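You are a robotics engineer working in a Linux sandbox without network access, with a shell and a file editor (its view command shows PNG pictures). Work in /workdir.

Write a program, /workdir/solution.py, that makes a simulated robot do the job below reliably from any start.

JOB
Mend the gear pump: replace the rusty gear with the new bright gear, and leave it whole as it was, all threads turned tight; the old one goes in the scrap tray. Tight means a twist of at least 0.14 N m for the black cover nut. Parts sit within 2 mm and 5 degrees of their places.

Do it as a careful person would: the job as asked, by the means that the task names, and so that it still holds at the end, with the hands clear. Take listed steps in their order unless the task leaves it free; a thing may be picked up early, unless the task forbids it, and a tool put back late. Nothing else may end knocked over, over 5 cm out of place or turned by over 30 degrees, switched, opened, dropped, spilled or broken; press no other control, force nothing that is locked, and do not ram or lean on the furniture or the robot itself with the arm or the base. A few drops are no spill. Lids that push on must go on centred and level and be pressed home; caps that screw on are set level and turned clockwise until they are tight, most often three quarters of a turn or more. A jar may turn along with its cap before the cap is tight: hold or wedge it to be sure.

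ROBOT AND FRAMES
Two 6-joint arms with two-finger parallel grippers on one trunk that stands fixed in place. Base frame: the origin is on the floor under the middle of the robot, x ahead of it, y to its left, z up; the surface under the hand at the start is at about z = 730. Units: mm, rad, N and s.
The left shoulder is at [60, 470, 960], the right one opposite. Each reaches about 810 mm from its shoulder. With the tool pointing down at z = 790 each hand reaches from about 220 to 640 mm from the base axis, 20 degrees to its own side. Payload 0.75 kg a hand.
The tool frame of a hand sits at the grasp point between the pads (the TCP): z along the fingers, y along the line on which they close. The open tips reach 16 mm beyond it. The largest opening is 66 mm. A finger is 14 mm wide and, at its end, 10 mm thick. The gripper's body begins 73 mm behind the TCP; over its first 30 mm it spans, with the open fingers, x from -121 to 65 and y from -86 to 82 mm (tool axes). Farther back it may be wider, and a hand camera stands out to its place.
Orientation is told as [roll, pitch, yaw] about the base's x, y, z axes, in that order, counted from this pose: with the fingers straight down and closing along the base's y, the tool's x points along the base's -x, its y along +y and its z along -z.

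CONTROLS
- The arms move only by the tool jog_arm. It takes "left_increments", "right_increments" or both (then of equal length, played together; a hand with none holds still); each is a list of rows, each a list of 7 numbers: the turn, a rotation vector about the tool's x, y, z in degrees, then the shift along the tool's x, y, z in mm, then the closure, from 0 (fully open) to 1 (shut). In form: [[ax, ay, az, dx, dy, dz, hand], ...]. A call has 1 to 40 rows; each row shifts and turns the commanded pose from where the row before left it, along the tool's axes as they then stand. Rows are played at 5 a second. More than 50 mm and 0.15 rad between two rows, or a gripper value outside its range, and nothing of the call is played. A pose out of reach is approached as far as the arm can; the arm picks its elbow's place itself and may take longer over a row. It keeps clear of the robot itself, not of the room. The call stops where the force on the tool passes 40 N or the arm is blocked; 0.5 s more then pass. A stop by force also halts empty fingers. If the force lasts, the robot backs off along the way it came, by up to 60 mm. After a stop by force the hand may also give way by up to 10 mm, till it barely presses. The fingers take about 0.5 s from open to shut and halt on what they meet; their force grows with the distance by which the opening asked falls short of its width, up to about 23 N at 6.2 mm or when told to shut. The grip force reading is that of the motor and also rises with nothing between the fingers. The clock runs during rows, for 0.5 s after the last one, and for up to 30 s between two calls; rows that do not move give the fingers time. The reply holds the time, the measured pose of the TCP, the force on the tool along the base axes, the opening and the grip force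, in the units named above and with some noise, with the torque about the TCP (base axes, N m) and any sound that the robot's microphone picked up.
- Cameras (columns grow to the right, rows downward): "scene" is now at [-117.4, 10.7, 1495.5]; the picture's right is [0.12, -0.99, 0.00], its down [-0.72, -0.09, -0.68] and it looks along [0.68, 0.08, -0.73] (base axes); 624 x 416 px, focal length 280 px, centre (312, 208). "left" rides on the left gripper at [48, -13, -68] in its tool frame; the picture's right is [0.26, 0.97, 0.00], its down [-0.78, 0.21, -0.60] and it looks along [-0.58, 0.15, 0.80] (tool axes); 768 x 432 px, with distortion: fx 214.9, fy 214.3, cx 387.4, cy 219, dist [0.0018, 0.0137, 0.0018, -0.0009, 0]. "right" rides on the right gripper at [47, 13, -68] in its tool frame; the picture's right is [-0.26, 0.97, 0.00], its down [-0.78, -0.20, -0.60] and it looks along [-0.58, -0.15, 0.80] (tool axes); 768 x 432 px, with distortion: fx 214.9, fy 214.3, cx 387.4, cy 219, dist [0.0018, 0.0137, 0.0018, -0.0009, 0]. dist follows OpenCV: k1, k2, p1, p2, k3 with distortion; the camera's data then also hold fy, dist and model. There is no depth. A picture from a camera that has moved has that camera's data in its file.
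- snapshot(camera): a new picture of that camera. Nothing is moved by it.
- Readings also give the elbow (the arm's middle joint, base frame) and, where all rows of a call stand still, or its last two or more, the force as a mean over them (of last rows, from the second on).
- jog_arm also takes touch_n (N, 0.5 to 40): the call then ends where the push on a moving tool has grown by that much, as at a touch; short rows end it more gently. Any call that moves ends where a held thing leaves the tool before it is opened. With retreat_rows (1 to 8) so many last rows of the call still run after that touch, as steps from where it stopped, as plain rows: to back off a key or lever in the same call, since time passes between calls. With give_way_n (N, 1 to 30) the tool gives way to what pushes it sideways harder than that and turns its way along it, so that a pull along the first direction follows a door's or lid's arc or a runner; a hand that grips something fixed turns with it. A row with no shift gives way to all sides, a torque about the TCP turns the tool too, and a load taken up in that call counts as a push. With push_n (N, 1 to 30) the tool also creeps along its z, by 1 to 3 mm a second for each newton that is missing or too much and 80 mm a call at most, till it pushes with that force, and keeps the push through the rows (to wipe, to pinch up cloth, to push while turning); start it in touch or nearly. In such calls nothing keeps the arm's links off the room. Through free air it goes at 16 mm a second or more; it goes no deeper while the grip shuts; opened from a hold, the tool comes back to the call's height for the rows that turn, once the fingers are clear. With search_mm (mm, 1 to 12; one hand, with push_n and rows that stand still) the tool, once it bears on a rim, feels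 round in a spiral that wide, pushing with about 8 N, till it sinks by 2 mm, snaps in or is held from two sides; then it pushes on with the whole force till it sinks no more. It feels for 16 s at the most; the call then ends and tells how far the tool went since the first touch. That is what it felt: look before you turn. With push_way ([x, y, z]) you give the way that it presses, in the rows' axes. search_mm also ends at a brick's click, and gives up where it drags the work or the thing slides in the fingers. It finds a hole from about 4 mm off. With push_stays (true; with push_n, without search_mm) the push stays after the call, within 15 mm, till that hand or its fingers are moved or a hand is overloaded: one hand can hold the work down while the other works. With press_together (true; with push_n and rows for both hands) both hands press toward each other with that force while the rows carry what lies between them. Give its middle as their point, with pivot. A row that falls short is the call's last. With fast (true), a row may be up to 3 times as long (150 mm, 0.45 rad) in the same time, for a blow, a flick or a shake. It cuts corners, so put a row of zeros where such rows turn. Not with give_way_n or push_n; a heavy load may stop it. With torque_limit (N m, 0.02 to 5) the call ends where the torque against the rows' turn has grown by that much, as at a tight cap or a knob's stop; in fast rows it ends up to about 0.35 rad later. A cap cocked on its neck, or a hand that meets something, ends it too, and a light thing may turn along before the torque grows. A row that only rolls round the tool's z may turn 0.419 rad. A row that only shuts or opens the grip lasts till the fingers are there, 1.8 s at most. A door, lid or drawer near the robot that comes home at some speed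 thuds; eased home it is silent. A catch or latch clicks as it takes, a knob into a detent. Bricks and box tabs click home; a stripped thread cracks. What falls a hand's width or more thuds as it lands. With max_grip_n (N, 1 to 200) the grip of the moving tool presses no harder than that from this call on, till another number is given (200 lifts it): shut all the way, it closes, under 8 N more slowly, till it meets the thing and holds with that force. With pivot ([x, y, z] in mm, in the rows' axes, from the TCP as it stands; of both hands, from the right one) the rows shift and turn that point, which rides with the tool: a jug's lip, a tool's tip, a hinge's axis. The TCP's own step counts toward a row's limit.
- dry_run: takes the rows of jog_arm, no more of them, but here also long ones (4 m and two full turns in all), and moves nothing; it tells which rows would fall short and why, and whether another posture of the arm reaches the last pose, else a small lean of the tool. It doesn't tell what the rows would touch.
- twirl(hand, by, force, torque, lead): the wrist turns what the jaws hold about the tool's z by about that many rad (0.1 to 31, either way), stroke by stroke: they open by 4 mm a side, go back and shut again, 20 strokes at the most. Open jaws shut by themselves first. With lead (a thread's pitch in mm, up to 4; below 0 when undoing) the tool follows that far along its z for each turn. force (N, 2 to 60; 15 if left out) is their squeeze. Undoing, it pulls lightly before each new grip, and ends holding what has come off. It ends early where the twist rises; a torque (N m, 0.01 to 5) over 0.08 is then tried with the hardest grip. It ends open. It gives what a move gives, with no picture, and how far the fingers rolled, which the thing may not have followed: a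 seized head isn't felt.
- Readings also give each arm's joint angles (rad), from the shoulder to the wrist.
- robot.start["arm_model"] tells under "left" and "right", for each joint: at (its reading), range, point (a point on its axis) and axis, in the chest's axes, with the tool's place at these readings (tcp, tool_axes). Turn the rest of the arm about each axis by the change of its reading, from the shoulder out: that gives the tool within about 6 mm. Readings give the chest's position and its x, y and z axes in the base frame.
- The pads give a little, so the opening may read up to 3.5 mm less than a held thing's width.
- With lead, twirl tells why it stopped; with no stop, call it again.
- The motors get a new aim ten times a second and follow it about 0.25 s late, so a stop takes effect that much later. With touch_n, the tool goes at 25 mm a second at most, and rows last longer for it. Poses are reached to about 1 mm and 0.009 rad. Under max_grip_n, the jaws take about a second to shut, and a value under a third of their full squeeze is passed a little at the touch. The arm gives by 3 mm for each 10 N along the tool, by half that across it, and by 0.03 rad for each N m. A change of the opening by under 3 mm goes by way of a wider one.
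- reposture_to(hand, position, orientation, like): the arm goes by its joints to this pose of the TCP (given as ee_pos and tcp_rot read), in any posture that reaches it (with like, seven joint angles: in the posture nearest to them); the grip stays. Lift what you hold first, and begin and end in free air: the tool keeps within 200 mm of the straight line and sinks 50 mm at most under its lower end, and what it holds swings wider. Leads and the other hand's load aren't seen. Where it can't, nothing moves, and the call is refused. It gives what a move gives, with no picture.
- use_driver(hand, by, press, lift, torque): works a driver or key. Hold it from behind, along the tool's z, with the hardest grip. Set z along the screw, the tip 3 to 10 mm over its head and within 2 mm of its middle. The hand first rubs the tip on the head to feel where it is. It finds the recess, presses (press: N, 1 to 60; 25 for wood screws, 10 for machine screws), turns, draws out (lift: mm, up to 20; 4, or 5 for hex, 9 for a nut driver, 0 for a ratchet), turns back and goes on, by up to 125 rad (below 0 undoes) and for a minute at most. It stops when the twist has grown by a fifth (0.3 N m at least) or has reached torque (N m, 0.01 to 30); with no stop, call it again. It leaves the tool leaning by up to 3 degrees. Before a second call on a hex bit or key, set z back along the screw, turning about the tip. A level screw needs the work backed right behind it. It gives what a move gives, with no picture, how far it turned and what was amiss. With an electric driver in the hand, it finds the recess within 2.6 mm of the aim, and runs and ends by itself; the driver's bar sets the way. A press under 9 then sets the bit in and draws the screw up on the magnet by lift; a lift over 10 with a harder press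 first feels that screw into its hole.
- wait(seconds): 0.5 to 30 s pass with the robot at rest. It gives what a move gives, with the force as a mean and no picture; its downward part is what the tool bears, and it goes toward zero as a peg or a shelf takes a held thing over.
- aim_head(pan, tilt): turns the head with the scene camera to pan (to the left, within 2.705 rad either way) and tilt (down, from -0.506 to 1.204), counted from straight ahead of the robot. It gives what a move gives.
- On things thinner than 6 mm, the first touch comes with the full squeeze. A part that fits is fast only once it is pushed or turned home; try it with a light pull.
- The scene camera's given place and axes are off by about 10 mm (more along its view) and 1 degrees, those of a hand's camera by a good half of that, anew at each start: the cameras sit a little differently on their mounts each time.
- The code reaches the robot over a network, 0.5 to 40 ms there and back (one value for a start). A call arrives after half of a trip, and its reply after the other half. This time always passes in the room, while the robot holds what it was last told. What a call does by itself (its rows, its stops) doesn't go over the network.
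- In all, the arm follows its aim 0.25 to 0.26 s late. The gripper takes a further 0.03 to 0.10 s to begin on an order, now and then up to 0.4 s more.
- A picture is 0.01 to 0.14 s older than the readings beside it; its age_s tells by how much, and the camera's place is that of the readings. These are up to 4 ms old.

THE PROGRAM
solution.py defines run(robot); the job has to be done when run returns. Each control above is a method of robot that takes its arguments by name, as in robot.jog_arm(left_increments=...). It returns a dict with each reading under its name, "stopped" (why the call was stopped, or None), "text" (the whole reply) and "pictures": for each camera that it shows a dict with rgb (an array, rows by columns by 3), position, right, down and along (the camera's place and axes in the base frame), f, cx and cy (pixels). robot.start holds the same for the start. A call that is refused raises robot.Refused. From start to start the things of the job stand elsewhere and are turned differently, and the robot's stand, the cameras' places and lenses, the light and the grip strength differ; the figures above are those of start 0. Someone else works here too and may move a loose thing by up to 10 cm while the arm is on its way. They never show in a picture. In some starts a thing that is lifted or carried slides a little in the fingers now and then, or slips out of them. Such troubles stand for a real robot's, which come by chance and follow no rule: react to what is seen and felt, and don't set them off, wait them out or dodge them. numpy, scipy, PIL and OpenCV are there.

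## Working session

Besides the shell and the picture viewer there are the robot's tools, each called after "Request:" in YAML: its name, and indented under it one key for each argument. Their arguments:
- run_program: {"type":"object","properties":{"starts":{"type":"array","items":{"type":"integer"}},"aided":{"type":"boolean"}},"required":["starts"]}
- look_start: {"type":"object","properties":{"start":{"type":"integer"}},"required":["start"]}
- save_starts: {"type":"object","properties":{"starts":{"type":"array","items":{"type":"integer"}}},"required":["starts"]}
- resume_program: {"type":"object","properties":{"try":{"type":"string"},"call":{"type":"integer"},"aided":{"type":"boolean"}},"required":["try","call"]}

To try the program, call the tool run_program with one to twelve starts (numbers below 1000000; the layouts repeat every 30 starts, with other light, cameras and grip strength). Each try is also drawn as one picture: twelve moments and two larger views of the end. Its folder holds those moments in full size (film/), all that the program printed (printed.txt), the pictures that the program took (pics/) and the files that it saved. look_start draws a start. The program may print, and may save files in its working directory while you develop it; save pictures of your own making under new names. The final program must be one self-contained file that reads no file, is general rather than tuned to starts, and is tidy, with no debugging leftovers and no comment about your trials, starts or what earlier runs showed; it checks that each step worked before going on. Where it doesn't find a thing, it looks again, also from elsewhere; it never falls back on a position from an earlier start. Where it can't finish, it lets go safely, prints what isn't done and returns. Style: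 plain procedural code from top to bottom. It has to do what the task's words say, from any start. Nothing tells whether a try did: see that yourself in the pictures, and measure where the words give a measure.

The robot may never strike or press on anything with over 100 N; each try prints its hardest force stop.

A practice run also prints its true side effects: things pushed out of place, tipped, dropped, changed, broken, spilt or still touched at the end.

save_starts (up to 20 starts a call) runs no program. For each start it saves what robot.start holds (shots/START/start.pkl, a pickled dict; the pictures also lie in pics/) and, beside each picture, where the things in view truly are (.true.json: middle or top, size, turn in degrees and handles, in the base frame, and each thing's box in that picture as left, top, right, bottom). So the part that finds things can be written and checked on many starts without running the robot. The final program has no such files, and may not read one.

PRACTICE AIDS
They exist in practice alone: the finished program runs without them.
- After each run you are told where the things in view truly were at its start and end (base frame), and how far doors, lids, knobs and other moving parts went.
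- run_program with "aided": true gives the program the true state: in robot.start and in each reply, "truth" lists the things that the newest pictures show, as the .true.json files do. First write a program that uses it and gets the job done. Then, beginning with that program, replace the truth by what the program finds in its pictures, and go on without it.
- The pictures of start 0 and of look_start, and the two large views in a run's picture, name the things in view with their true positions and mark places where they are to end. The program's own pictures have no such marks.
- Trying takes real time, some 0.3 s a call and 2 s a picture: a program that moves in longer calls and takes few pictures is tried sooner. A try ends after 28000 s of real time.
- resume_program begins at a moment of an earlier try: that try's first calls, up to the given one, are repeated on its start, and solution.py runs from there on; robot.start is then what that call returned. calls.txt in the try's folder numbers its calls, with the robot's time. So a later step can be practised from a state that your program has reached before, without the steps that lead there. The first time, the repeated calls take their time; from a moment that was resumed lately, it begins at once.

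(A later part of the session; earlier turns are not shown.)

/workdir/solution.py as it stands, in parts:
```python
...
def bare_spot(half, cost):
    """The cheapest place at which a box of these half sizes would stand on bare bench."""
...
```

```bash
cd /workdir && cat src/c_task.py src/d_handle.py
```

```text
# ---------------------------------------------------------------- the bench

REST = {'left': (260, 380, 960), 'right': (270, -340, 960)}
BENCH_MIDDLE = np.array([430.0, 40.0])


def table_z():
    return WORLD['pump'][2, 3] + TABLE


def on_pump(x, y, z, yaw=0.0):
    """An upright pose of the hand, in the pump's frame."""
    return WORLD['pump'] @ hand_pose((x, y, z), yaw)


def scene_picture():
    picture = snap('scene')
    picture['hidden'] = np.zeros(picture['image'].shape[:2], np.uint8)
    axes = Rot.from_matrix(np.c_[picture['right'], picture['down'], picture['along']]).as_matrix()
    picture['view'] = inv(WORLD['scene fix'] @ frame(picture['position'], axes))
    return picture


def survey():
    """Note where the bench is bare, where the tray and the carton stand, and what the hands have to keep off."""
    for h in HAND:
        withdraw(h)
    picture = scene_picture()
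    for name, colour, height, size in (('tray', red, 22, (112, 96, 50)), ('carton', teal, 15, (60, 54, 35))):
        found = find_patch(picture, picture['view'], np.r_[BENCH_MIDDLE - (0, 90), table_z() + height], 290, colour, *size)
        if found is not None:
            WORLD['parts'][name] = at_height(found, table_z())
    colours, seen, grid = plan_view(picture, picture['view'], np.r_[BENCH_MIDDLE, table_z() + 110], 270, 2.0)
    WORLD['tall'] = [(flat(*middle), (22, 22), table_z() + 150)
                     for middle, _, long, short, _ in patches(opened((yellow(colours) > 0.5) & seen, 3), grid)
                     if long > 30 and short < 42 and beside(np.r_[middle, 0], WORLD['pump'], (31, 58)) > 25]
    colours, seen, grid = plan_view(picture, picture['view'], np.r_[BENCH_MIDDLE, table_z()], 540, 3.0)
    colours = np.log(cv2.GaussianBlur(colours, (0, 0), 1.0) + 8)
    tints = np.dstack([colours[..., 0] - colours[..., 1], colours[..., 1] - colours[..., 2], colours[..., 1]])
    wood = np.median(tints[seen & (abs(grid[..., 0] - 380) < 130) & (abs(grid[..., 1] - 40) < 300)], axis=0)
    taken = opened((abs(tints - wood) > (0.1, 0.13, 0.6)).any(2) | ~seen, 4)
    WORLD['bench'] = taken, grid
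    unknown = opened(taken, 9) & (grid[..., 0] < 560)
    for box, half, _ in obstacles():
        unknown &= beside(grid, box, half) > 80
    for row, column, rows, columns, _ in cv2.connectedComponentsWithStats(opened(unknown, 7).T)[2][1:]:
        low, high = grid[row, column, :2], grid[row + rows - 1, column + columns - 1, :2]
        WORLD['tall'].append((flat(*(low + high) / 2), (high - low) / 2, table_z() + 125))
    #D say('tall', [(t[:2, 3] - WORLD['pump'][:2, 3], half) for t, half, _ in WORLD['tall']])


def obstacles(skip=None):
    """Boxes that the hands keep off, the robot's own deck among them: pose, half sizes and the height of the top."""
    pump = WORLD['pump']
    boxes = [(pump, (31, 58), pump[2, 3] + STUD_TOP + 2), (pump @ flat(-44, 0), (14, 36), pump[2, 3] - 8),
             (pump, (50, 86), table_z() + 8), (np.eye(4), (188, 700), table_z() + 108)] + WORLD['tall']
    for name, pose in WORLD['parts'].items():
        kind, middle = KINDS[kind_of(name)], middle_of(name, pose)
        top = middle[2] + kind['height'] / 2 + 0.7 * kind['half'][1] * np.sin(tilt_of(pose))
        if name == 'tray':
            boxes += [(pose, kind['half'], table_z() + 4)] + [(pose @ flat(*way * (43, 53)), (46, 56) - abs(way) * (43, 53), top)
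                                                              for way in circle(1, count=4)[1]]
        elif name != skip:
            boxes.append((flat(*middle, yaw_of(pose)), kind['half'], top))
    return boxes


def beside(points, pose, half):
    """Level distance from points to a box."""
    return norm(np.maximum(abs(put(inv(pose), points)[..., :2]) - half, 0), axis=-1)


def clearance(pose, opening, skip):
    """How near the open hand comes to the things on the bench, or its body to the bench itself."""
    back = np.array([0.0, 10, 20, 35, 50, 80])
    fingers = [np.c_[x * (7 + 0.25 * back), y * (opening / 2 + 4 + 0.36 * back), 16 - back] for x in (-1, 1) for y in (-1, 1)]
    body = put(pose, [(x, y, -73) for x in (-30, 30) for y in (-86, -43, 43, 86)] + [(65, y, -68) for y in (-25, 25)]
               + [(x, y, -98) for x in (-60, -90, -121) for y in (-25, 25)])
    points = np.vstack([put(pose, np.vstack(fingers)), body])
    return min([body[:, 2].min() - table_z() - 5] + [np.hypot(beside(points, box, half), np.maximum(points[:, 2] - top, 0)).min()
                                                     for box, half, top in obstacles(skip) if top > pose[2, 3] - 17])


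def bare_spot(half, cost):
    """The cheapest place at which a box of these half sizes would stand on bare bench."""
    taken, grid = WORLD['bench']
    for box, size, _ in obstacles():
        taken = taken | (beside(grid, box, size) < 1)
    free = cv2.dilate(taken, np.ones((2 * (half[0] // 3) + 1, 2 * (half[1] // 3) + 1), np.uint8)) == 0
    free &= grid[..., 0] > 258
    for box, size, _ in WORLD['tall']:
        free &= beside(grid + (30, 0, 0), box, np.add(size, 95)) > 0
    room = 3 * cv2.distanceTransform(free.astype(np.uint8), cv2.DIST_L2, 3)[free]
    if not free.any():
        raise Trouble('there is no room on the bench')
    places = grid[free]
    return places[np.argmin(cost(places) + 3 * np.maximum(10 - room, 0) + 9 * np.maximum(span('left', places) - 570, 0))]


def span(h, places):
    return norm(places[..., :2] - HAND[h]['points'][0, :2], axis=-1)


def parking_place(h, name):
    """A bare place for a part, within reach of this hand and of the left one; a gear is put where both hands reach it."""
    kind = kind_of(name)
    half = {'nut': (18, 27), 'gear': (33, 33)}.get(kind, (63, 54))
    if kind == 'gear' or h == 'right':
        return bare_spot(half, lambda places: np.maximum(span('right', places), 504 + 0.1 * span('right', places))
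                         + 2 * np.maximum(80 - beside(places, WORLD['pump'], (31, 58)), 0))
    wish = put(WORLD['pump'], {'nut': (-125, 85, 0), 'housing': (-115, 160, 0), 'cover': (-115, 250, 0)}[kind])
    return bare_spot(half, lambda places: norm((places - wish)[:, :2] * (1, 3), axis=1))


# ---------------------------------------------------------------- moving about

def route(h, pose, extra):
    """Poses that lead to a pose, high enough over all that stands near the way."""
    hand, now = HAND[h], tool(h)
    hang = hand['held'][2, 3] + 4 if hand['load'] else 18
    lean = np.sin(max(tilt_of(now), tilt_of(pose)))
    way, high = np.linspace(now[:3, 3], pose[:3, 3], 25), max(now[2, 3], pose[2, 3])
    if norm((way[-1] - way[0])[:2]) > 12 or norm(gap(pose, now)[3:]) > 0.2:
        for box, half, top in obstacles():
            distance = beside(way, box, half).min()
            if distance < 135 + 60 * lean:
                high = max(high, top + 12 + max(hang + 15 * lean if distance < 80 else -65, 125 * lean - 65))
    poses = [within_reach(h, at_height(p, high + extra)) for p in (now, pose)]
    if any(p is None for p in poses):
        raise Trouble('the %s hand cannot get to %s' % (h, pose[:3, 3].round()))
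    return poses + [pose]


def travel(h, pose, **options):
    """Go to a pose; by a higher way if something is met. The move ends where a load slips out."""
    for extra in (0, 40):
        if not glide(h, *route(h, pose, extra), **options) or HAND[h]['load'] and not holding(h):
            return
    raise Trouble('the way of the %s hand is blocked' % h)


def withdraw(h):
    if norm(tool(h)[:3, 3] - REST[h]) > 30:
        travel(h, hand_pose(REST[h], 0), step=40)


def facing(h, place):
    """The turn of the hand at which its camera is on the shoulder's side."""
    way = outward(h, place)
    return np.arctan2(way[1], way[0])


def view_pose(h, place, distance, yaw):
    return within_reach(h, hand_pose(place + (0, 0, distance), yaw), distance)


# ---------------------------------------------------------------- getting ready

def learn_camera(h):
    for place in ((300, 220, 900), (330, 200, 930), (290, 150, 890)):
        glide(h, hand_pose(np.multiply(place, (1, 1 if h == 'left' else -1, 1)), 0), step=40)
        shots = []
        for width in (14, 40, OPENING):
            jaws(h, width, rest=4)
            shots.append((snap(h), HAND[h]['width']))
        share = locate_camera(h, shots)
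        #D say('fingers', h, share, HAND[h]['mount'][:3, 3])
        if share > 0.6:
            return
    raise Trouble('the %s camera does not show its fingers' % h)


def find_pump():
    WORLD['scene fix'] = np.eye(4)
    for h in HAND:
        glide(h, hand_pose(REST[h], 0), step=40)
    for pan, tilt in ((None, None), (0.1, 0.85), (0.35, 0.8), (-0.25, 0.8)):
        if pan is not None:
            call('aim_head', pan=pan, tilt=tilt)
        picture = scene_picture()
        cover = find_patch(picture, picture['view'], np.r_[BENCH_MIDDLE, 730 - TABLE + COVER_TOP], 260, gold, 113, 63, 50)
        if cover is not None:
            WORLD['pump'] = raised(cover, -COVER_TOP)
            WORLD['pump guess'] = six_of(WORLD['pump'])[[0, 1, 2, 5]]
            return
    raise Trouble('the pump is not to be seen')


def learn_arm(h, views):
    """Look at the pump from all sides, to learn how the arm truly stands."""
    learn_camera(h)
    for x, y, distance, yaw in views:
        pose = view_pose(h, put(WORLD['pump'], (x, y, COVER_TOP)), distance, yaw + yaw_of(WORLD['pump']))
        if pose is not None:
            travel(h, pose)
            picture = look_at_pump(h, rough=len(HAND[h]['views']) < 3, learn=True)
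            #D say('view', h, picture and picture['share'], picture and picture['seen'] * U, np.degrees(HAND[h]['offsets']), six_of(WORLD['pump']))
    if len(HAND[h]['views']) < len(views) // 2:
        raise Trouble('the %s camera does not show the pump' % h)


def get_ready():
    WORLD.update({'on pump': {'housing', 'cover'}, 'parts': {}, 'fitted': {}, 'tall': [], 'failed grips': [], 'face down': False})
    find_pump()
    rough = WORLD['pump']
    learn_arm('left', [(-35, 0, 96, 0), (-60, 60, 66, -0.8), (-5, 60, 61, -1.57), (-70, 10, 46, 0), (-10, 30, 46, 0.2),
                       (-25, -20, 56, 0.8), (0, -30, 51, 1.57), (0, -20, 46, -0.4)])
    WORLD['scene fix'] = frame(WORLD['pump'][:3, 3] - rough[:3, 3])
    withdraw('left')
    learn_arm('right', [(0, 0, 130, 0.6), (10, 0, 100, 0), (0, 20, 100, 1.57), (-20, -30, 70, 0.9), (0, -20, 90, -0.8)])
    survey()


# ---------------------------------------------------------------- finding loose parts

VIEWS = [((0, 0), 75, 0), ((-60, 0), 130, 0), ((0, -50), 120, -1.2), ((0, 50), 120, 1.2), ((50, 0), 120, 0), ((-90, -60), 120, 0.6)]
FLIP = frame((0, 0, 28), turn((np.pi, 0, 0)))    # a gear's frame, from its other face


def over_pump(name, margin=1):
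    return beside(middle_of(name, WORLD['parts'][name]), WORLD['pump'], (31, 58)) < margin


def floors(name):
    """The heights at which a part that was lost or moved may stand."""
    kind, heights = kind_of(name), [WORLD['parts'][name][2, 3], table_z()]
    if kind == 'gear':
        heights += [table_z() + 5, table_z() + 20]
    if name != 'tray' and over_pump(name, 60):
        heights += [WORLD['pump'][2, 3] + z for z in {'nut': (TABLE + 8, COVER_TOP, STUD_TOP), 'gear': (0, 28, SHAFT_TOP),
                                                      'housing': (0, 28, STUD_TOP), 'cover': (HOUSING_TOP, STUD_TOP)}[kind]]
    return [z for k, z in enumerate(heights) if all(abs(z - other) > 3 for other in heights[:k])]


def is_another(name, pose):
    """Whether a pose is that of a like part which is known to stand there."""
    others = [other for key, other in {**WORLD['parts'], **WORLD['fitted']}.items() if key != name and kind_of(key) == kind_of(name)]
    return any(norm((middle_of(name, other) - middle_of(name, pose))[:2]) < KINDS[kind_of(name)]['half'][0] + 3.5 for other in others)


def sight(h, name, half, picture=None):
    """Where a loose part is, within so far of its last known place, by one picture; or None."""
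    picture, view, last = picture or hand_picture(h), inv(camera(h)), WORLD['parts'][name]
    picture['hidden'] |= load_mask(h, picture)
    middle = middle_of(name, last)
    found = [item for floor in ([last[2, 3]] if half < 30 else floors(name))
             for item in see_part(name, picture, view, np.r_[middle[:2], floor], half) if not is_another(name, item[1])]
    if kind_of(name) not in ('nut', 'tray') and not any(share > 0.8 for share, _ in found):
        for z in [middle[2]] if half < 30 else [table_z() + 18] + [WORLD['pump'][2, 3] + 40] * int(over_pump(name, 60)):
            found += [(share - 0.1, pose if tilt_of(pose) > 0.09 else flat(*pose[:3, 3], yaw_of(pose)))
                      for share, pose in see_tumbled(name, picture, view, np.r_[middle[:2], z], half) if not is_another(name, pose)]
    #D say('sight', name, [(round(float(c), 2), (inv(WORLD['pump']) @ p)[:3, 3], round(57.3 * yaw_of(p)), round(57.3 * tilt_of(p))) for c, p in sorted(found, key=lambda item: -item[0])][:2], truth(name))
    if not found:
        return None
    _, pose = max(found, key=lambda item: 100 * item[0] - 0.2 * norm((middle_of(name, item[1]) - middle)[:2])
                  - 2 * abs(wrap(yaw_of(item[1]) - yaw_of(last), period(name))))
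    if name == 'cover' and is_face_down(picture, view @ pose) is not None:
        WORLD['face down'] = is_face_down(picture, view @ pose)
    WORLD['parts'][name] = pose
    return pose


def look_at_ribs(h, name, place, heading):
    """Look along some ribs, from either end, for the face of a gear that lies on its side."""
    last = WORLD['parts'][name]
    for yaw in sorted((heading, heading + np.pi), key=lambda yaw: abs(wrap(yaw - facing(h, place)))):
        middle = flat(*place[:2], table_z() + 19, yaw)
        pose = middle @ hand_pose((-25, 0, 50), 0) @ frame(axes=turn((0, -0.5, 0)))
        if reaches(h, pose) and clearance(pose, OPENING, name) > 5:
            WORLD['parts'][name] = middle @ frame((14, 0, 0), turn((0, -np.pi / 2, 0)))
            travel(h, pose)
            if sight(h, name, 25) is not None:
                return True
    WORLD['parts'][name] = last
    return False


def look_round(h, name, views):
    """Look for a loose part round its last known place, from several sides. Tells whether it was seen."""
    top, ribs = np.r_[middle_of(name, WORLD['parts'][name])[:2], WORLD['parts'][name][2, 3] + KINDS[kind_of(name)]['height']], []
    for by, distance, yaw in views:
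        pose = view_pose(h, np.r_[max(top[0] + by[0], 215), top[1] + by[1], top[2]], distance, yaw)
        if pose is not None:
            while clearance(pose, OPENING, name) < 10:
                pose = raised(pose, 15)
            travel(h, within_reach(h, pose), width=None if HAND[h]['load'] else OPENING)
            picture = hand_picture(h)
            if sight(h, name, 130, picture) is not None:
                return True
            if kind_of(name) == 'gear':
                ribs += ribbed_places(picture, inv(camera(h)), np.r_[top[:2], table_z() + 28], 200)
    ribs = sorted((rib for rib in ribs if rib[0] > 0.35), key=lambda rib: -rib[0])
    ribs = [rib for k, rib in enumerate(ribs) if all(norm(rib[1] - other[1]) > 15 for other in ribs[:k])]
    return any(look_at_ribs(h, name, place, heading) for _, place, heading in ribs[:3])


def nearer_hand(place):
    return 'left' if span('left', place) < max(span('right', place), 590) else 'right'


def change_to(h):
    """Take the other hand out of this one's way."""
    withdraw('right' if h == 'left' else 'left')


def search_bench(name):
    last = WORLD['parts'][name][:3, 3]
    places = [np.array([x, WORLD['pump'][1, 3] + y, table_z()]) for x in (300, 490) for y in (220, 50, -120, -290)]
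    for place in sorted(places, key=lambda place: norm(place - last)):
        WORLD['parts'][name] = frame(place)
        change_to(nearer_hand(place))
        if look_round(nearer_hand(place), name, VIEWS[1:4]):
            return
    raise Trouble('the %s is not to be seen' % name)


# ---------------------------------------------------------------- picking up and setting down

def grips(name, phase=0.0, leans=(0,)):
    """The poses of the hand, in a part's frame, at which it can hold the part."""
    kind, pivot = KINDS[kind_of(name)], np.array([0, 0, 8.0 * (kind_of(name) == 'gear')])
    yaws = phase + np.arange(kind['turns']) * period(name) - np.pi / 2 * (kind['turns'] == 1)
    return [hand_pose(kind['grip'] - pivot, yaw) @ frame(axes=turn((0, -lean, 0))) @ frame(-pivot) for lean in leans for yaw in yaws]


def all_grips(name):
    """Grips that only have to do for moving a part, however it lies."""
    kind, leans = kind_of(name), np.arange(6) * 0.12
    if kind != 'gear':
        return grips(name, 0, leans) + grips(name, np.pi, leans) * (kind != 'nut')
    if tilt_of(WORLD['parts'][name]) < 0.1:
        return grips(name, TOOTH / 2, leans)
    askew = [grip for phase in (0, TOOTH / 2) for grip in grips(name, phase, (0, -0.3, -0.6, -0.8, -1.0, -1.2, -1.5))]
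    return askew + [FLIP @ grip for grip in askew]


def best_grip(h, name, choices, goal):
    """Of these grips the one with most room round it that the arm reaches, also at a goal. Without a goal it must have room."""
    part, kind, rated = WORLD['parts'][name], kind_of(name), []
    for grip in choices:
        pose = part @ grip
        failures = sum(apart(pose, other) < 15 for other in WORLD['failed grips'])
        if pose[2, 2] > -0.65 or abs(pose[2, 1]) > (0.33 if kind == 'gear' else 0.6) or goal is None and failures > 2:
            continue
        room, leans = clearance(pose, KINDS[kind]['opening'], name), np.array([tilt_of(pose), tilt_of(grip)])
        cost = 30 * leans.sum() + 20 * leans @ leans + 60 * abs(pose[2, 1]) + 15 * failures
        if kind != 'nut' and over_pump(name):
            rated.append((cost + 30 * abs(wrap(yaw_of(inv(WORLD['pump']) @ pose) + np.pi / 2)), grip))
        elif room > 1 or goal is not None or over_pump(name):
            rated.append((cost - 2 * min(room, 15) + 40 * (room < 1) + 4 * abs(wrap(yaw_of(pose) - facing(h, part[:3, 3])))
                          - 6 * pose[0, 0] * (part[0, 3] > 450), grip))
    places = [part]
    if goal is not None and tilt_of(part) < 0.1:
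        places.append(flat(*goal, yaw_of(part) + facing(h, goal) - facing(h, part[:3, 3])))
    for _, grip in sorted(rated, key=lambda item: item[0]):
        if all(reaches(h, raised(place @ grip, up)) for place in places for up in (0, 45)):
            return grip
    return None


def rise(h, by, step=12.0):
    glide(h, within_reach(h, raised(tool(h), by)), step=step, free=False)


def open_and_rise(h):
    jaws(h, KINDS[kind_of(HAND[h]['load'])]['opening'])
    HAND[h]['load'] = None
    rise(h, 45)


def let_go(h):
    slacken(h)
    part = tool(h) @ HAND[h]['held']
    open_and_rise(h)
    return part


def holding(h):
    """Check by feel and by sight that the part is still in the hand, and note how it sits there."""
    hand = HAND[h]
    if hand['load'] and abs(hand['width'] - KINDS[kind_of(hand['load'])]['width']) > 3.5:
        #D hand_picture(h); say('LOST', hand['load'], rel(h), truth(hand['load']))
        WORLD['parts'][hand['load']] = flat(*tool(h)[:2, 3], table_z(), yaw_of(tool(h) @ hand['held']))
        open_and_rise(h)
    if hand['load']:
        held = see_load(h, hand_picture(h))
        hand['held'] = hand['held'] if held is None else held
    return hand['load'] is not None


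def take(h, name, part):
    """Note that the jaws hold a part that stands at this pose."""
    held = inv(tool(h)) @ part
    HAND[h].update(load=name, held=shifted(held, (0, -middle_of(name, held)[1], 0)))
    WORLD['parts'].pop(name, None)


def close_in(h, name, choices, goal):
    """Bring the open jaws round a loose part. Gives None if this arm has no grip on it, else whether they are there."""
    kind = KINDS[kind_of(name)]
    if tilt_of(WORLD['parts'][name]) < 0.1 and not look_round(h, name, VIEWS):
        search_bench(name)
        return False
    part, grip = WORLD['parts'][name], best_grip(h, name, choices, goal)
    if grip is None:
        return None
    planned = part @ grip
    slant = -planned[2, 1] * planned[:2, 1] / (1 - planned[2, 1] ** 2)
    top = max(middle_of(name, part)[2] + kind['height'] / 2, (WORLD['pump'][2, 3] + STUD_TOP - 10) * over_pump(name))
    travel(h, shifted(planned, np.r_[slant, 1] * (top + 30 - planned[2, 3])), width=kind['opening'], step=20)
    near = sight(h, name, 25)
    if near is None:
        WORLD['parts'][name] = flat(*middle_of(name, part)[:2], table_z())
        return False
    pose = min((near @ other for other in choices), key=lambda other: apart(other, planned))
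    if norm(gap(pose, planned)[:2]) > 8 or apart(pose, planned) > 25:
        return False
    sink(h, pose, across=0.7, slant=slant)
    #D say('at grip', name, gap(pose, tool(h)) * U, rel(h))
    slacken(h)
    if gap(pose, tool(h))[2] > -min(0.4 * kind['height'], 7):
        return True
    WORLD['failed grips'].append(pose)
    rise(h, 45)
    return False


def pick_up(h, name, choices, goal=None):
    """Try to take a loose part. Gives None if this arm has no grip on it, else whether the hand has it."""
    kind, there = KINDS[kind_of(name)], close_in(h, name, choices, goal)
    if not there:
        return there
    if abs(jaws(h, 0) - kind['width']) > 2:
        WORLD['failed grips'].append(tool(h))
        jaws(h, kind['opening'])
        rise(h, 45)
        return False
    part = WORLD['parts'][name]
    lift = 15 + max(WORLD['pump'][2, 3] + STUD_TOP - part[2, 3], 0) * over_pump(name)
    take(h, name, part)
    if holding(h):
        rise(h, lift, step=5.0)
    return holding(h)


def bringing(h, spot, yaw):
    """The pose of the hand, turned so, at which its load stands at a spot, as upright as the arm can hold it; or None."""
    held = HAND[h]['held']
    pose = flat(*spot, yaw - yaw_of(inv(held))) @ inv(held)
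    if tilt_of(pose) > 0.65:
        axis = np.cross(pose[:3, 2], (0, 0, -1))
        pose = raised(frame(pose[:3, 3], turn(axis / norm(axis) * (tilt_of(pose) - 0.65)) @ pose[:3, :3]), 10)
    return within_reach(h, pose, held[2, 3])


def best_yaw(h, spot):
    """The turn of the hand at which it has room to stand its load at a spot; slabs are laid side by side."""
    name, held = HAND[h]['load'], HAND[h]['held']
    wish, weight = {'gear': (facing(h, spot), 3), 'nut': (0, 10)}.get(kind_of(name), (yaw_of(inv(held)) + np.pi / 2, 40))

    def cost(by):
        pose = bringing(h, spot, wish + by)
        if pose is None:
            return np.inf
        return weight * abs(by) + 60 * tilt_of(pose @ held) - 2 * min(clearance(pose, KINDS[kind_of(name)]['opening'], None), 10)

    return wish + min(np.arange(-10, 11) * 0.3, key=cost)


def set_down(h, choose=parking_place):
    """Stand the held part at a place chosen so, or at another if something is in the way. Gives False if it slipped out."""
    name = HAND[h]['load']
    for _ in range(4):
        spot = choose(h, name)
        if not HAND[h]['load']:
            return False
        yaw = best_yaw(h, spot)
        travel(h, bringing(h, spot + (0, 0, 25), yaw))
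        if not holding(h):
            return False
        sink(h, bringing(h, spot - (0, 0, 30), yaw), across=1.0, press=4.0)
        if not holding(h):
            return False
        part = tool(h) @ HAND[h]['held']
        #D say('set down', name, part[:3, 3] - spot, 57.3 * tilt_of(part), rel(h))
        if part[2, 3] - spot[2] < 9 + KINDS[kind_of(name)]['half'][1] * np.sin(tilt_of(part)):
            let_go(h)
            WORLD['parts'][name] = flat(*part[:2, 3], spot[2], yaw_of(part))
            return True
        taken, grid = WORLD['bench']
        taken[norm((grid - spot)[..., :2], axis=-1) < 15] = 1
        rise(h, 25)
    raise Trouble('there is no place to set the %s down' % name)


def bring_near(name):
    """Move a part that the left hand cannot take upright to a place where it can."""
    for h in sorted(HAND, key=lambda h: span(h, WORLD['parts'][name][:3, 3])):
        change_to(h)
        got = pick_up(h, name, all_grips(name), parking_place(h, name))
        if got:
            set_down(h)
        if got is not None:
            return


def get_hold(name, choices):
    """Take a part with the left hand, wherever it has got to."""
    for _ in range(10):
        got = None
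        if over_pump(name) or span('left', WORLD['parts'][name][:3, 3]) < 590:
            change_to('left')
            got = pick_up('left', name, choices)
        if got:
            return
        if got is None:
            bring_near(name)
    raise Trouble('the %s could not be picked up' % name)


def park(name, choices):
    for _ in range(5):
        if not HAND['left']['load']:
            get_hold(name, choices)
        if set_down('left'):
            return
    raise Trouble('the %s could not be put aside' % name)
```

```bash
cd /workdir && cat src/e_job.py; cat dev/build.py dev/hook.py dev/full.py dev/ed.py dev/plan30.py dev/e16.py
```

```text
# ---------------------------------------------------------------- the nuts

NUTS = ['first nut', 'second nut', 'third nut']
SIXTH = np.pi / 3
STROKE = 5 * SIXTH
NUT_GRIP = COVER_TOP + 20.5
TIGHT = 0.18    # as read at the wrist, whose own friction is a part of it


def over_stud(h, stud, height, yaw=None):
    yaw = yaw_of(inv(WORLD['pump']) @ tool(h)) if yaw is None else yaw
    return within_reach(h, on_pump(*stud, height, yaw), 12)


def wrist_room(h, way):
    """How far the wrist can still turn counter-clockwise (way 1) or clockwise (way -1)."""
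    return 2.92 - way * wrist_sense(h) * HAND[h]['q'][5]


def comes_up(h):
    """Pull lightly at what the jaws hold."""
    hand = HAND[h]
    low, aim, slope = tool(h)[2, 3], hand['aim'], forward(h, hand['q'], True)[1][2, 1]
    for k in range(1, 9):
        play(h, [aim + np.eye(6)[1] * 4 * k / slope])
        if hand['force'][2] < -8:
            break
        if tool(h)[2, 3] > low + 3:
            hand['way'] = np.eye(6)[1] * np.sign(slope)
            recall_aim(h, hand['way'] != 0, 1)
            return True
    play(h, [aim])
    return False


def new_stroke(h, stud, height, angle):
    """Open the jaws, turn them round the nut and shut them again, with their tips clear of the cover."""
    if norm(gap(over_stud(h, stud, height), tool(h))[:3]) > 7:
        slacken(h)
        glide(h, at_height(tool(h), WORLD['pump'][2, 3] + NUT_GRIP + 35), step=12, free=False)
        jaws(h, 24)
        roll(h, angle)
        glide(h, over_stud(h, stud, height + 16), step=12)
        sink(h, over_stud(h, stud, height))
    else:
        slacken(h, over_stud(h, stud, height), width=22)
        roll(h, angle)
    for _ in range(4):
        pose = over_stud(h, stud, height)
        settle(h, pose, across=1.2, along=2, tilt=0.03, tries=3)
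        slacken(h, pose, width=0)
        if -3 < gap(pose, tool(h))[2] < 2.3:
            return abs(HAND[h]['width'] - KINDS['nut']['width']) < 3
        #D say('regrip', gap(pose, tool(h))[:3])
        jaws(h, 22)
    return False


def unscrew(h, name, stud):
    """Turn a nut off its stud and lift it."""
    travel(h, over_stud(h, stud, NUT_GRIP + 35, 0), width=24)
    look_at_pump(h)
    turned = 0.0
    for _ in range(14):
        if not new_stroke(h, stud, NUT_GRIP + min(0.13 * turned, 5), -SIXTH * min((wrist_room(h, -1) + 0.1) // SIXTH, 5)):
            rise(h, 25)
            continue
        angle = min(STROKE, wrist_room(h, 1))
        roll(h, angle)
        turned += angle
        #D say('turned', np.degrees(turned), HAND[h]['width'], rel())
        grip = (inv(WORLD['pump']) @ tool(h))[2, 3] - STUD_TOP + 2
        if turned > 26 and comes_up(h):
            del WORLD['fitted'][name]
            take(h, name, tool(h) @ inv(hand_pose((0, 0, grip), 0)))
            rise(h, 12)
            holding(h)
            return
    raise Trouble('the %s does not come off' % name)


def start_nut(h, stud):
    """Set the held nut on a stud and give it its first turn. Tells whether the thread has taken it."""
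    hand = HAND[h]
    spot = put(WORLD['pump'], (*stud, STUD_TOP))
    travel(h, bringing(h, spot + (0, 0, 25), 0))
    roll(h, wrist_room(h, 1))
    for by in ((0, 0), (0, 0), (1.5, 0), (-1.5, 0), (0, 1.5), (0, -1.5), (0, 0)):
        if not holding(h):
            return False
        look_at_pump(h)
        yaw = yaw_of(tool(h))
        glide(h, bringing(h, spot + (*by, 9), yaw), step=8)
        sink(h, bringing(h, spot + (*by, -8), yaw), step=2.0, press=4.0)
        #D say('nut on stud', six_of(inv(WORLD['pump']) @ tool(h) @ hand['held'])[:3] - (*stud, 0), hand['force'])
        slacken(h, push=6)
        roll(h, -STROKE, pace=0.2, torque_limit=0.15)
        #D say('first turn', rel(), hand['force'], hand['width'])
        slacken(h)
        if not comes_up(h):
            hand['load'] = None
            return True
        rise(h, 12)
        roll(h, wrist_room(h, 1))
    return False


def twist_tight(h, steps):
    """Turn the nut on in small steps until it is firm or the jaws yield. Gives the twist that it stood, or 0."""
    hand, twists = HAND[h], [0.0]
    width = hand['width']
    while len(twists) <= steps and wrist_room(h, -1) > -0.1:
        roll(h, -0.035)
        twists.append(hand['torque'][2])
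        if np.mean(twists[-2:]) > 0.25 or hand['width'] > width + 0.9:
            #D say('twists', np.array(twists), width, hand['width'], rel())
            return np.convolve(twists, (0.5, 0.5)).max()
    #D say('twists fail', np.array(twists), width, hand['width'], rel())
    return 0.0


def screw_home(h, stud):
    """Run a nut down its stud and tighten it, until it stands the twist in two grips running. Gives that twist."""
    hand, turned, twists = HAND[h], STROKE, [0.0]
    while len(twists) < 24 and min(twists[-2:]) < TIGHT:
        firm = twists[-1] >= TIGHT
        back = SIXTH * min((wrist_room(h, 1) + 0.1) // SIXTH, 1 if firm else 5)
        twists.append(0.0)
        if not new_stroke(h, stud, NUT_GRIP + max(5.0 - 0.16 * turned, 0), back):
            rise(h, 25)
            continue
        before = hand['q'][5]
        if firm or roll(h, -min(STROKE, wrist_room(h, -1) - 0.1), pace=0.2, torque_limit=0.13):
            twists[-1] = twist_tight(h, 10 if firm else 20)
        turned += abs(hand['q'][5] - before)
        #D say('run down', np.degrees(turned), HAND[h]['width'], rel(), HAND[h]['torque'][2])
    slacken(h)
    jaws(h, 24)
    rise(h, 35)
    return min(twists[-2:])


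def fit_nut(name, stud):
    for _ in range(5):
        get_hold(name, grips(name))
        if start_nut('left', stud):
            WORLD['fitted'][name] = WORLD['pump'] @ flat(*stud, COVER_TOP)
            twist = screw_home('left', stud)
            if twist < TIGHT:
                raise Trouble('the %s does not get tight' % name)
            print('The %s is tight: %.2f N m at the wrist.' % (name, twist))
            return
        if HAND['left']['load']:
            park(name, grips(name))
    raise Trouble('the %s does not start on its stud' % name)


# ---------------------------------------------------------------- housing, cover and gears

TRIALS = [(0, 0, 0), (0, 0, 0), (1.2, 0, 1), (-1.2, 0, -1), (0, 1.2, -1), (0, -1.2, 1), (1.5, 1.5, 2), (-1.5, -1.5, -2),
          (-1.5, 1.5, 2), (1.5, -1.5, -2)]


def take_off(name):
    WORLD['parts'][name] = WORLD['fitted'].pop(name)
    WORLD['on pump'].discard(name)
    park(name, grips(name))


def seat_pose(h, seat):
    """The pose of the hand that puts its load on a seat, with the jaws closing across the pump."""
    hand = HAND[h]
    off = wrap(yaw_of(WORLD['pump']) - np.pi / 2 - yaw_of(seat @ inv(hand['held'])))
    return seat @ flat(0, 0, 0, off - wrap(off, period(hand['load']))) @ inv(hand['held'])


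def lower_onto(h, seat, entry):
    """Work the held part down onto its seat, trying a little to each side wherever it sticks."""
    hand, spin = HAND[h], 0.07 if kind_of(HAND[h]['load']) == 'gear' else 0.008
    travel(h, raised(seat_pose(h, seat), max(entry, STUD_TOP - seat[2, 3] + WORLD['pump'][2, 3]) + 20))
    if not holding(h):
        return False
    look_at_pump(h)
    level, trials, middle = entry + 6, list(TRIALS), seat
    while trials:
        dx, dy, da = trials.pop(0)
        aim = shifted(middle, (dx, dy, 0)) @ flat(0, 0, 0, da * spin)
        glide(h, raised(seat_pose(h, aim), level + 3), step=6, free=False)
        sink(h, raised(seat_pose(h, aim), -6))
        #D say('lowered', hand['load'], (dx, dy, da), gap(tool(h) @ hand['held'], seat) * U, hand['force'])
        if not holding(h):
            return False
        slacken(h)
        height = (tool(h) @ hand['held'])[2, 3] - seat[2, 3]
        #D say('   height', height, truth(hand['load']))
        if height < 2.5:
            return True
        if height < level - 10:
            trials, middle = list(TRIALS), aim
        level = height + 1
    return False


def sits(h, name, seat):
    """Look whether a part is on its seat."""
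    WORLD['parts'][name] = seat
    pose = sight(h, name, 25)
    if pose is None or abs(gap(pose, seat)[:3]).max() > 3 or tilt_of(pose) > 0.05 or abs(wrap(gap(pose, seat)[5], period(name))) > 0.15:
        return False
    WORLD['fitted'][name] = seat
    del WORLD['parts'][name]
    return True


def fit(name, seat, entry, choices):
    for _ in range(5):
        get_hold(name, choices)
        if lower_onto('left', seat, entry):
            let_go('left')
            if sits('left', name, seat):
                WORLD['on pump'].add(name)
                return
        elif HAND['left']['load']:
            rise('left', entry + 10, step=5.0)
            if holding('left'):
                park(name, choices)
    raise Trouble('the %s does not go on' % name)


def find_rusty(h):
    """The seat of the rusty gear, and the grip on a gear at which the jaws close across the pump there."""
    for y, yaw in ((0, -np.pi / 2), (0, 0), (-20, np.pi / 2), (20, -0.8)):
        travel(h, within_reach(h, on_pump(0, y, 85, yaw)), width=OPENING)
        view = inv(camera(h)) @ WORLD['pump']
        for _, pose in see_part('old gear', hand_picture(h), view, np.zeros(3), 40):
            for shaft in SHAFTS:
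                if norm(pose[:3, 3] - (*shaft, 0)) < 5:
                    WORLD['fitted']['other gear'] = WORLD['pump'] @ flat(*(SHAFTS.sum(0) - shaft))
                    phase = TOOTH / 2 * round(wrap(-np.pi / 2 - yaw_of(pose), TOOTH) / (TOOTH / 2))
                    return WORLD['pump'] @ flat(*shaft, 0, yaw_of(pose)), grips('gear', phase)
    raise Trouble('no rusty gear is to be seen in the pump')


def in_tray(name):
    return beside(middle_of(name, WORLD['parts'][name]), WORLD['parts']['tray'], (32, 42)) < 1


def tray_place(h, name):
    if not look_round(h, 'tray', VIEWS):
        raise Trouble('the tray for the %s is not to be seen' % name)
    return np.r_[WORLD['parts']['tray'][:2, 3], table_z() + 4]


def scrap(name, choices):
    """Stand a gear in the tray; by way of the right hand if the tray is too far for the left."""
    for _ in range(6):
        h = 'left'
        get_hold(name, choices)
        if span(h, WORLD['parts']['tray'][:3, 3]) > 660:
            set_down(h)
            h = 'right'
            change_to(h)
            if not any(pick_up(h, name, all_grips(name), WORLD['parts']['tray'][:3, 3]) for _ in range(3)):
                continue
        if set_down(h, tray_place) and look_round(h, name, VIEWS) and in_tray(name):
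            #D say('scrapped', truth(name), truth('tray'))
            return
    raise Trouble('the old gear does not get into the tray')


# ---------------------------------------------------------------- the job

def mend():
    get_ready()
    pump = WORLD['pump']
    WORLD['parts']['new gear'] = raised(WORLD['parts']['carton'], 20)
    for _ in range(5):
        if span('left', WORLD['parts']['new gear'][:3, 3]) > 590:
            bring_near('new gear')
    change_to('left')
    seats = {'housing': pump, 'cover': raised(pump, HOUSING_TOP)}
    WORLD['fitted'].update(seats, **{name: pump @ flat(*stud, COVER_TOP) for name, stud in zip(NUTS, STUDS)})
    #D mark('ready')
    for name, stud in zip(NUTS, STUDS):
        unscrew('left', name, stud)
        park(name, grips(name))
    #D mark('nuts_off')
    take_off('cover')
    take_off('housing')
    #D mark('open')
    seat, choices = find_rusty('left')
    WORLD['parts']['old gear'] = seat
    scrap('old gear', choices)
    #D mark('scrapped')
    fit('new gear', seat, SHAFT_TOP, choices)
    #D mark('gear_in')
    fit('housing', seats['housing'], STUD_TOP, grips('housing'))
    #D mark('housing_on')
    fit('cover', seats['cover'], STUD_TOP - HOUSING_TOP, grips('cover'))
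    #D mark('cover_on')
    for name, stud in zip(NUTS, STUDS):
        fit_nut(name, stud)


def run(robot):
    set_up(robot)
    mend()
    for h in HAND:
        withdraw(h)
import sys,glob,zlib,base64,pickle,re
# usage: build.py experiment.py [mark.pkl]
src=''.join(open(f).read() for f in sorted(glob.glob('/workdir/src/*.py')))
src=re.sub(r'#D ','',src).replace('def run(robot)','def job(robot)')
blob=None
if len(sys.argv)>2:
    raw=open(sys.argv[2],'rb').read(); blob=base64.b64encode(zlib.compress(raw)).decode(); print('resume at call',pickle.loads(raw)[2])
open('/workdir/solution.py','w').write(src+open('/workdir/dev/hook.py').read()+'\n'+open(sys.argv[1]).read()+'\nRESUME = %r\n'%blob)

# ---- development hook
import pickle, zlib, base64, traceback, time as _time, copy
np.set_printoptions(precision=2, suppress=True, linewidth=200)
LOG = []; COUNT = [0]; NOTES = []
_call = call
def call(name, **args):
    reply = _call(name, **args); COUNT[0] += 1
    r = {k: v for k, v in reply.items() if k != 'pictures'}
    if reply.get('pictures'):
        r['pictures'] = {c: {k: (cv2.imencode('.png', np.asarray(v))[1] if k == 'rgb' else v) for k, v in p.items()} for c, p in reply['pictures'].items()}
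    LOG.append(dict(n=COUNT[0], name=name, args=args, reply=r, stack=[f.name for f in traceback.extract_stack()[-8:-1]],
                    state=pickle.dumps(({h: {k: v for k, v in d.items() if k != 'views'} for h, d in HAND.items()}, WORLD)) if name == 'snapshot' else None,
                    aim={h: HAND[h].get('aim') for h in HAND}, tool={h: tool(h) for h in HAND}))
    return reply
def say(*a):
    NOTES.append('%d: ' % COUNT[0] + ' '.join(str(np.round(x, 2)) if isinstance(x, (float, np.floating)) else str(x) for x in a))
def mark(name):
    pickle.dump((HAND, WORLD, COUNT[0]), open('mark_%s.pkl' % name, 'wb')); say('MARK', name)
def restore(robot, blob):
    hands, world, COUNT[0] = pickle.loads(zlib.decompress(base64.b64decode(blob)))
    LINK['robot'] = robot; WORLD.clear(); WORLD.update(world)
    for h in HAND: HAND[h].clear(); HAND[h].update(hands[h])
    note(robot.start)
def run(robot):
    t0 = _time.process_time()
    try:
        if RESUME: restore(robot, RESUME)
        LOG.append(dict(n=0,name='start',args={},reply={'truth':robot.start.get('truth')},stack=[],state=None)); truth('x')
        main(robot)
    except Exception:
        say(traceback.format_exc()); print(traceback.format_exc()[-600:])
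    finally:
        pickle.dump(LOG, open('log.pkl', 'wb')); open('notes.txt', 'w').write('\n'.join(NOTES) + '\n')
        print('calls', COUNT[0], 'cpu', round(_time.process_time() - t0))
U=np.array([1,1,1,57.3,57.3,57.3])
def rel(h='left'):
    m=inv(WORLD['pump'])@tool(h); return np.r_[m[:3,3],np.degrees(Rot.from_matrix(m[:3,:3]@DOWN).as_rotvec())]
def truth(name):
    key={'new gear':'bright gear','old gear':'rusty gear','cover':'pump cover'}.get(name,name.split()[-1])
    for e in LOG[::-1]:
        if e['reply'].get('truth'):
            t=e['reply']['truth']; t=t['things'] if isinstance(t,dict) else t
            for x in t:
                if x['name'].endswith('gear housing') and 'P' not in TRUE: TRUE['P']=np.array(x['centre'])-(0,0,14.7)
            return ['%s y%d t%d'%((np.array(x['centre'])-TRUE.get('P',0)).round().astype(int).tolist(),x.get('yaw'),x.get('tilt',0)) for x in t if 'centre' in x and x['name'].endswith(key)]
TRUE={}
def main(robot): job(robot)
import re
def sub(f,a,b,n=1):
    p='/workdir/src/'+f+'.py'; s=open(p).read()
    assert s.count(a)>=1,(f,a[:60])
    assert n==0 or s.count(a)==n,(f,a[:60],s.count(a))
    open(p,'w').write(s.replace(a,b))
def fun(f,name,new):
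    """replace a whole top-level function"""
    p='/workdir/src/'+f+'.py'; s=open(p).read()
    m=re.search(r'^def %s\(.*?(?=^\S|\Z)'%name,s,re.S|re.M) and re.search(r'^def %s\([^\n]*\n(?:[ \t][^\n]*\n|\n)*'%name,s+'\n',re.M)
    assert m,name
    open(p,'w').write(s[:m.start()]+(new.strip('\n')+'\n\n\n' if new.strip() else '')+s[m.end():])
import sys; sys.path.insert(0,'/workdir/dev'); from rl import *
S=lib(); S.truth=lambda n:''; S.say=lambda *a:None
e=[e for e in load('021_start1') if e['name']=='snapshot'][5]; pic(S,e)
S.withdraw=lambda h:None; S.glide=lambda *a,**k:None; ims=[]
for s in range(30):
    st=pickle.load(open(f'/workdir/shots/{s}/start.pkl','rb')); p=st['pictures']['scene']
    S.snap=lambda c:dict(p,image=np.asarray(p['rgb'],np.float32))
    S.WORLD.clear(); S.WORLD.update({'on pump': {'housing', 'cover'}, 'parts': {}, 'fitted': {}, 'tall': []})
    S.find_pump(); S.WORLD['pump']=S.flat(*S.WORLD['pump'][:3,3]); S.survey(); P=S.inv(S.WORLD['pump']); out=[]
    for n in ['new gear']+S.NUTS+['cover','housing','old gear']:
        try: x=S.parking_place('left',n)
        except S.Trouble: out.append(None); continue
        S.WORLD['parts'][n]=S.flat(*x,np.pi/2*(n in('cover','housing'))); out.append(S.put(P,x)[:2].round().astype(int).tolist())
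    print(s,out)
    if len(sys.argv)>1 and str(s) in sys.argv[1:]:
        q=S.scene_picture(); c,_,g=S.plan_view(q,q['view'],np.r_[400,40,730],540,2.); c=c[...,::-1].astype(np.uint8).copy()
        for b,h,t in S.obstacles():
            u=(S.put(b,np.array([(1,1,0),(1,-1,0),(-1,-1,0),(-1,1,0)])*np.r_[h,0])[:,:2]-g[0,0,:2])/2
            cv2.polylines(c,[u[:,::-1].astype(np.int32)],True,(0,255,0))
        ims.append(c[130:420][::-1,::-1])
if ims: sheet(ims,2)
def views_of(name):
    last = WORLD['parts'][name]; top = last[:3, 3] + (0, 0, 28)
    for by, distance, yaw in (((0, 0), 130, 0), ((0, -40), 120, -1.3), ((0, 40), 120, 1.3), ((-60, 0), 110, 0), ((40, 0), 120, -2.6)):
        pose = view_pose('left', top + (*by, 0), distance, yaw)
        if pose is not None:
            travel('left', pose, width=OPENING); hand_picture('left')
    say('DROPPED', name, truth(name))
def main(robot):
    rng = np.random.default_rng(int(abs(robot.start['left_ee_pos'][0]) * 10))
    set_up(robot); get_ready(); pump = WORLD['pump']
    WORLD['parts']['new gear'] = raised(WORLD['parts']['carton'], 20)
    for _ in range(5):
        if span('left', WORLD['parts']['new gear'][:3, 3]) > 590: bring_near('new gear')
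    seats = {'housing': pump, 'cover': raised(pump, HOUSING_TOP)}
    WORLD['fitted'].update(seats, **{name: pump @ flat(*stud, COVER_TOP) for name, stud in zip(NUTS, STUDS)})
    for name, stud in zip(NUTS, STUDS):
        unscrew('left', name, stud); park(name, grips(name))
    take_off('cover'); take_off('housing'); mark('open')
    seat, choices = find_rusty('left'); WORLD['parts']['old gear'] = seat
    for name, ch, to, (a, b) in (('old gear', choices, WORLD['parts']['tray'], (25, 65)), ('new gear', choices, WORLD['parts']['new gear'], (20, 60)),
                                 ('housing', grips('housing'), WORLD['parts']['housing'], (12, 90)), ('cover', grips('cover'), WORLD['parts']['cover'], (60, 130))):
        get_hold(name, ch)
        d = to[:3, 3] - pump[:3, 3]; d[2] = 0; d /= norm(d); s = rng.uniform(a, b)
        travel('left', bringing('left', pump[:3, 3] + d * s + (0, 0, 72), -np.pi / 2 * (1 - s / 200)))
        say('drop', name, d * s)
        if HAND['left']['load']: lose_load('left')
        views_of(name)
```

```bash
cd /workdir && cat > /tmp/p1.py <<'E'
import sys; sys.path.insert(0,'/workdir/dev'); from ed import *
sub('c_task',"""    return bare_spot(half, lambda places: norm((places - wish)[:, :2] * (1, 3), axis=1))""",
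"""    return bare_spot(half, lambda places: norm((places - wish)[:, :2] * (1, 3), axis=1)
                     + 8 * (kind == 'nut') * np.maximum(places[:, 1] - wish[1] - 8, 0))""")
E
python /tmp/p1.py && python dev/plan30.py && python dev/build.py dev/full.py && python -c "import ast;ast.parse(open('solution.py').read())"
```

```text
0 [[-156, -80], [-126, 85], [-90, 85], [-162, 85], [-114, 250], [-114, 160], [-156, -17]]
1 [[-148, 43], [-100, 85], [-127, 91], [-154, 91], [-115, 250], [-115, 160], [-154, -158]]
2 [[-142, -112], [-124, 86], [-88, 86], [-151, 86], [-115, 251], [-115, 158], [-142, -49]]
3 [[-195, -218], [-126, 85], [-90, 85], [-162, 85], [-114, 250], [-114, 160], [-195, -155]]
4 [[-210, -181], [-126, 86], [-90, 86], [-162, 86], [-114, 251], [-114, 158], [-147, -151]]
5 [[-149, -96], [-125, 84], [-89, 84], [-155, 84], [-116, 249], [-116, 159], [-149, -33]]
6 [[-153, -89], [-126, 85], [-90, 85], [-159, 85], [-114, 250], [-114, 160], [-153, -26]]
7 [[-149, -38], [-125, 85], [-89, 85], [-155, 85], [-116, 250], [-116, 160], [-149, 25]]
8 [[-143, -94], [-125, 86], [-89, 86], [-152, 86], [-116, 251], [-116, 158], [-143, -31]]
9 [[-206, -21], [-125, 84], [-161, 84], [-89, 84], [-116, 249], [-116, 159], [-143, -21]]
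10 [[-153, -36], [-126, 84], [-90, 84], [-156, 84], [-114, 249], [-114, 159], [-99, -51]]
11 [[-141, -31], [-126, 86], [-90, 86], [-126, 50], [-111, 251], [-111, 158], [-12, 284]]
12 [[-178, -201], [-124, 84], [-160, 84], [-91, 84], [-115, 249], [-115, 159], [-175, -120]]
13 [[-152, 13], [-125, 85], [-161, 85], [-89, 85], [-116, 250], [-116, 160], [-98, 4]]
14 [[-152, -14], [-125, 85], [-89, 85], [-155, 85], [-116, 250], [-116, 160], [-161, 40]]
15 [[-139, -52], [-124, 86], [-88, 86], [-124, 50], [-115, 251], [-115, 158], [-145, 5]]
16 [[-147, -35], [-126, 85], [-90, 85], [-153, 85], [-114, 250], [-114, 160], [-147, 28]]
17 [[-141, 4], [-126, 85], [-90, 85], [-102, 49], [-114, 250], [-114, 160], [-150, -203]]
18 [[-152, -64], [-125, 86], [-161, 86], [-89, 86], [-116, 251], [-116, 158], [-155, -1]]
19 [[-154, -138], [-124, 84], [-160, 84], [-91, 84], [-115, 249], [-115, 159], [-154, -75]]
20 [[-130, -20], [-124, 85], [-94, 85], [-124, 49], [-115, 250], [-115, 160], [-16, 280]]
21 [[-147, -109], [-126, 86], [-90, 86], [-156, 86], [-114, 251], [-114, 158], [-147, -46]]
22 [[-146, 12], [-125, 84], [-89, 84], [-155, 84], [-113, 249], [-116, 159], [-92, 3]]
23 [[-146, -106], [-125, 86], [-161, 86], [-89, 86], [-116, 251], [-116, 158], [-149, -43]]
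24 [[-155, -78], [-125, 84], [-161, 84], [-89, 84], [-116, 249], [-116, 159], [-152, -15]]
25 [[-201, -176], [-126, 85], [-90, 85], [-162, 85], [-114, 250], [-114, 160], [-147, -161]]
26 [[-148, -123], [-124, 84], [-88, 84], [-154, 84], [-115, 249], [-115, 159], [-148, -60]]
27 [[-151, -49], [-124, 86], [-157, 86], [-88, 86], [-115, 251], [-115, 158], [-151, 14]]
28 [[-157, -95], [-124, 85], [-160, 85], [-88, 85], [-115, 250], [-115, 160], [-160, -32]]
29 [[-160, -53], [-124, 85], [-160, 85], [-88, 85], [-115, 250], [-115, 160], [-43, -128]]
```

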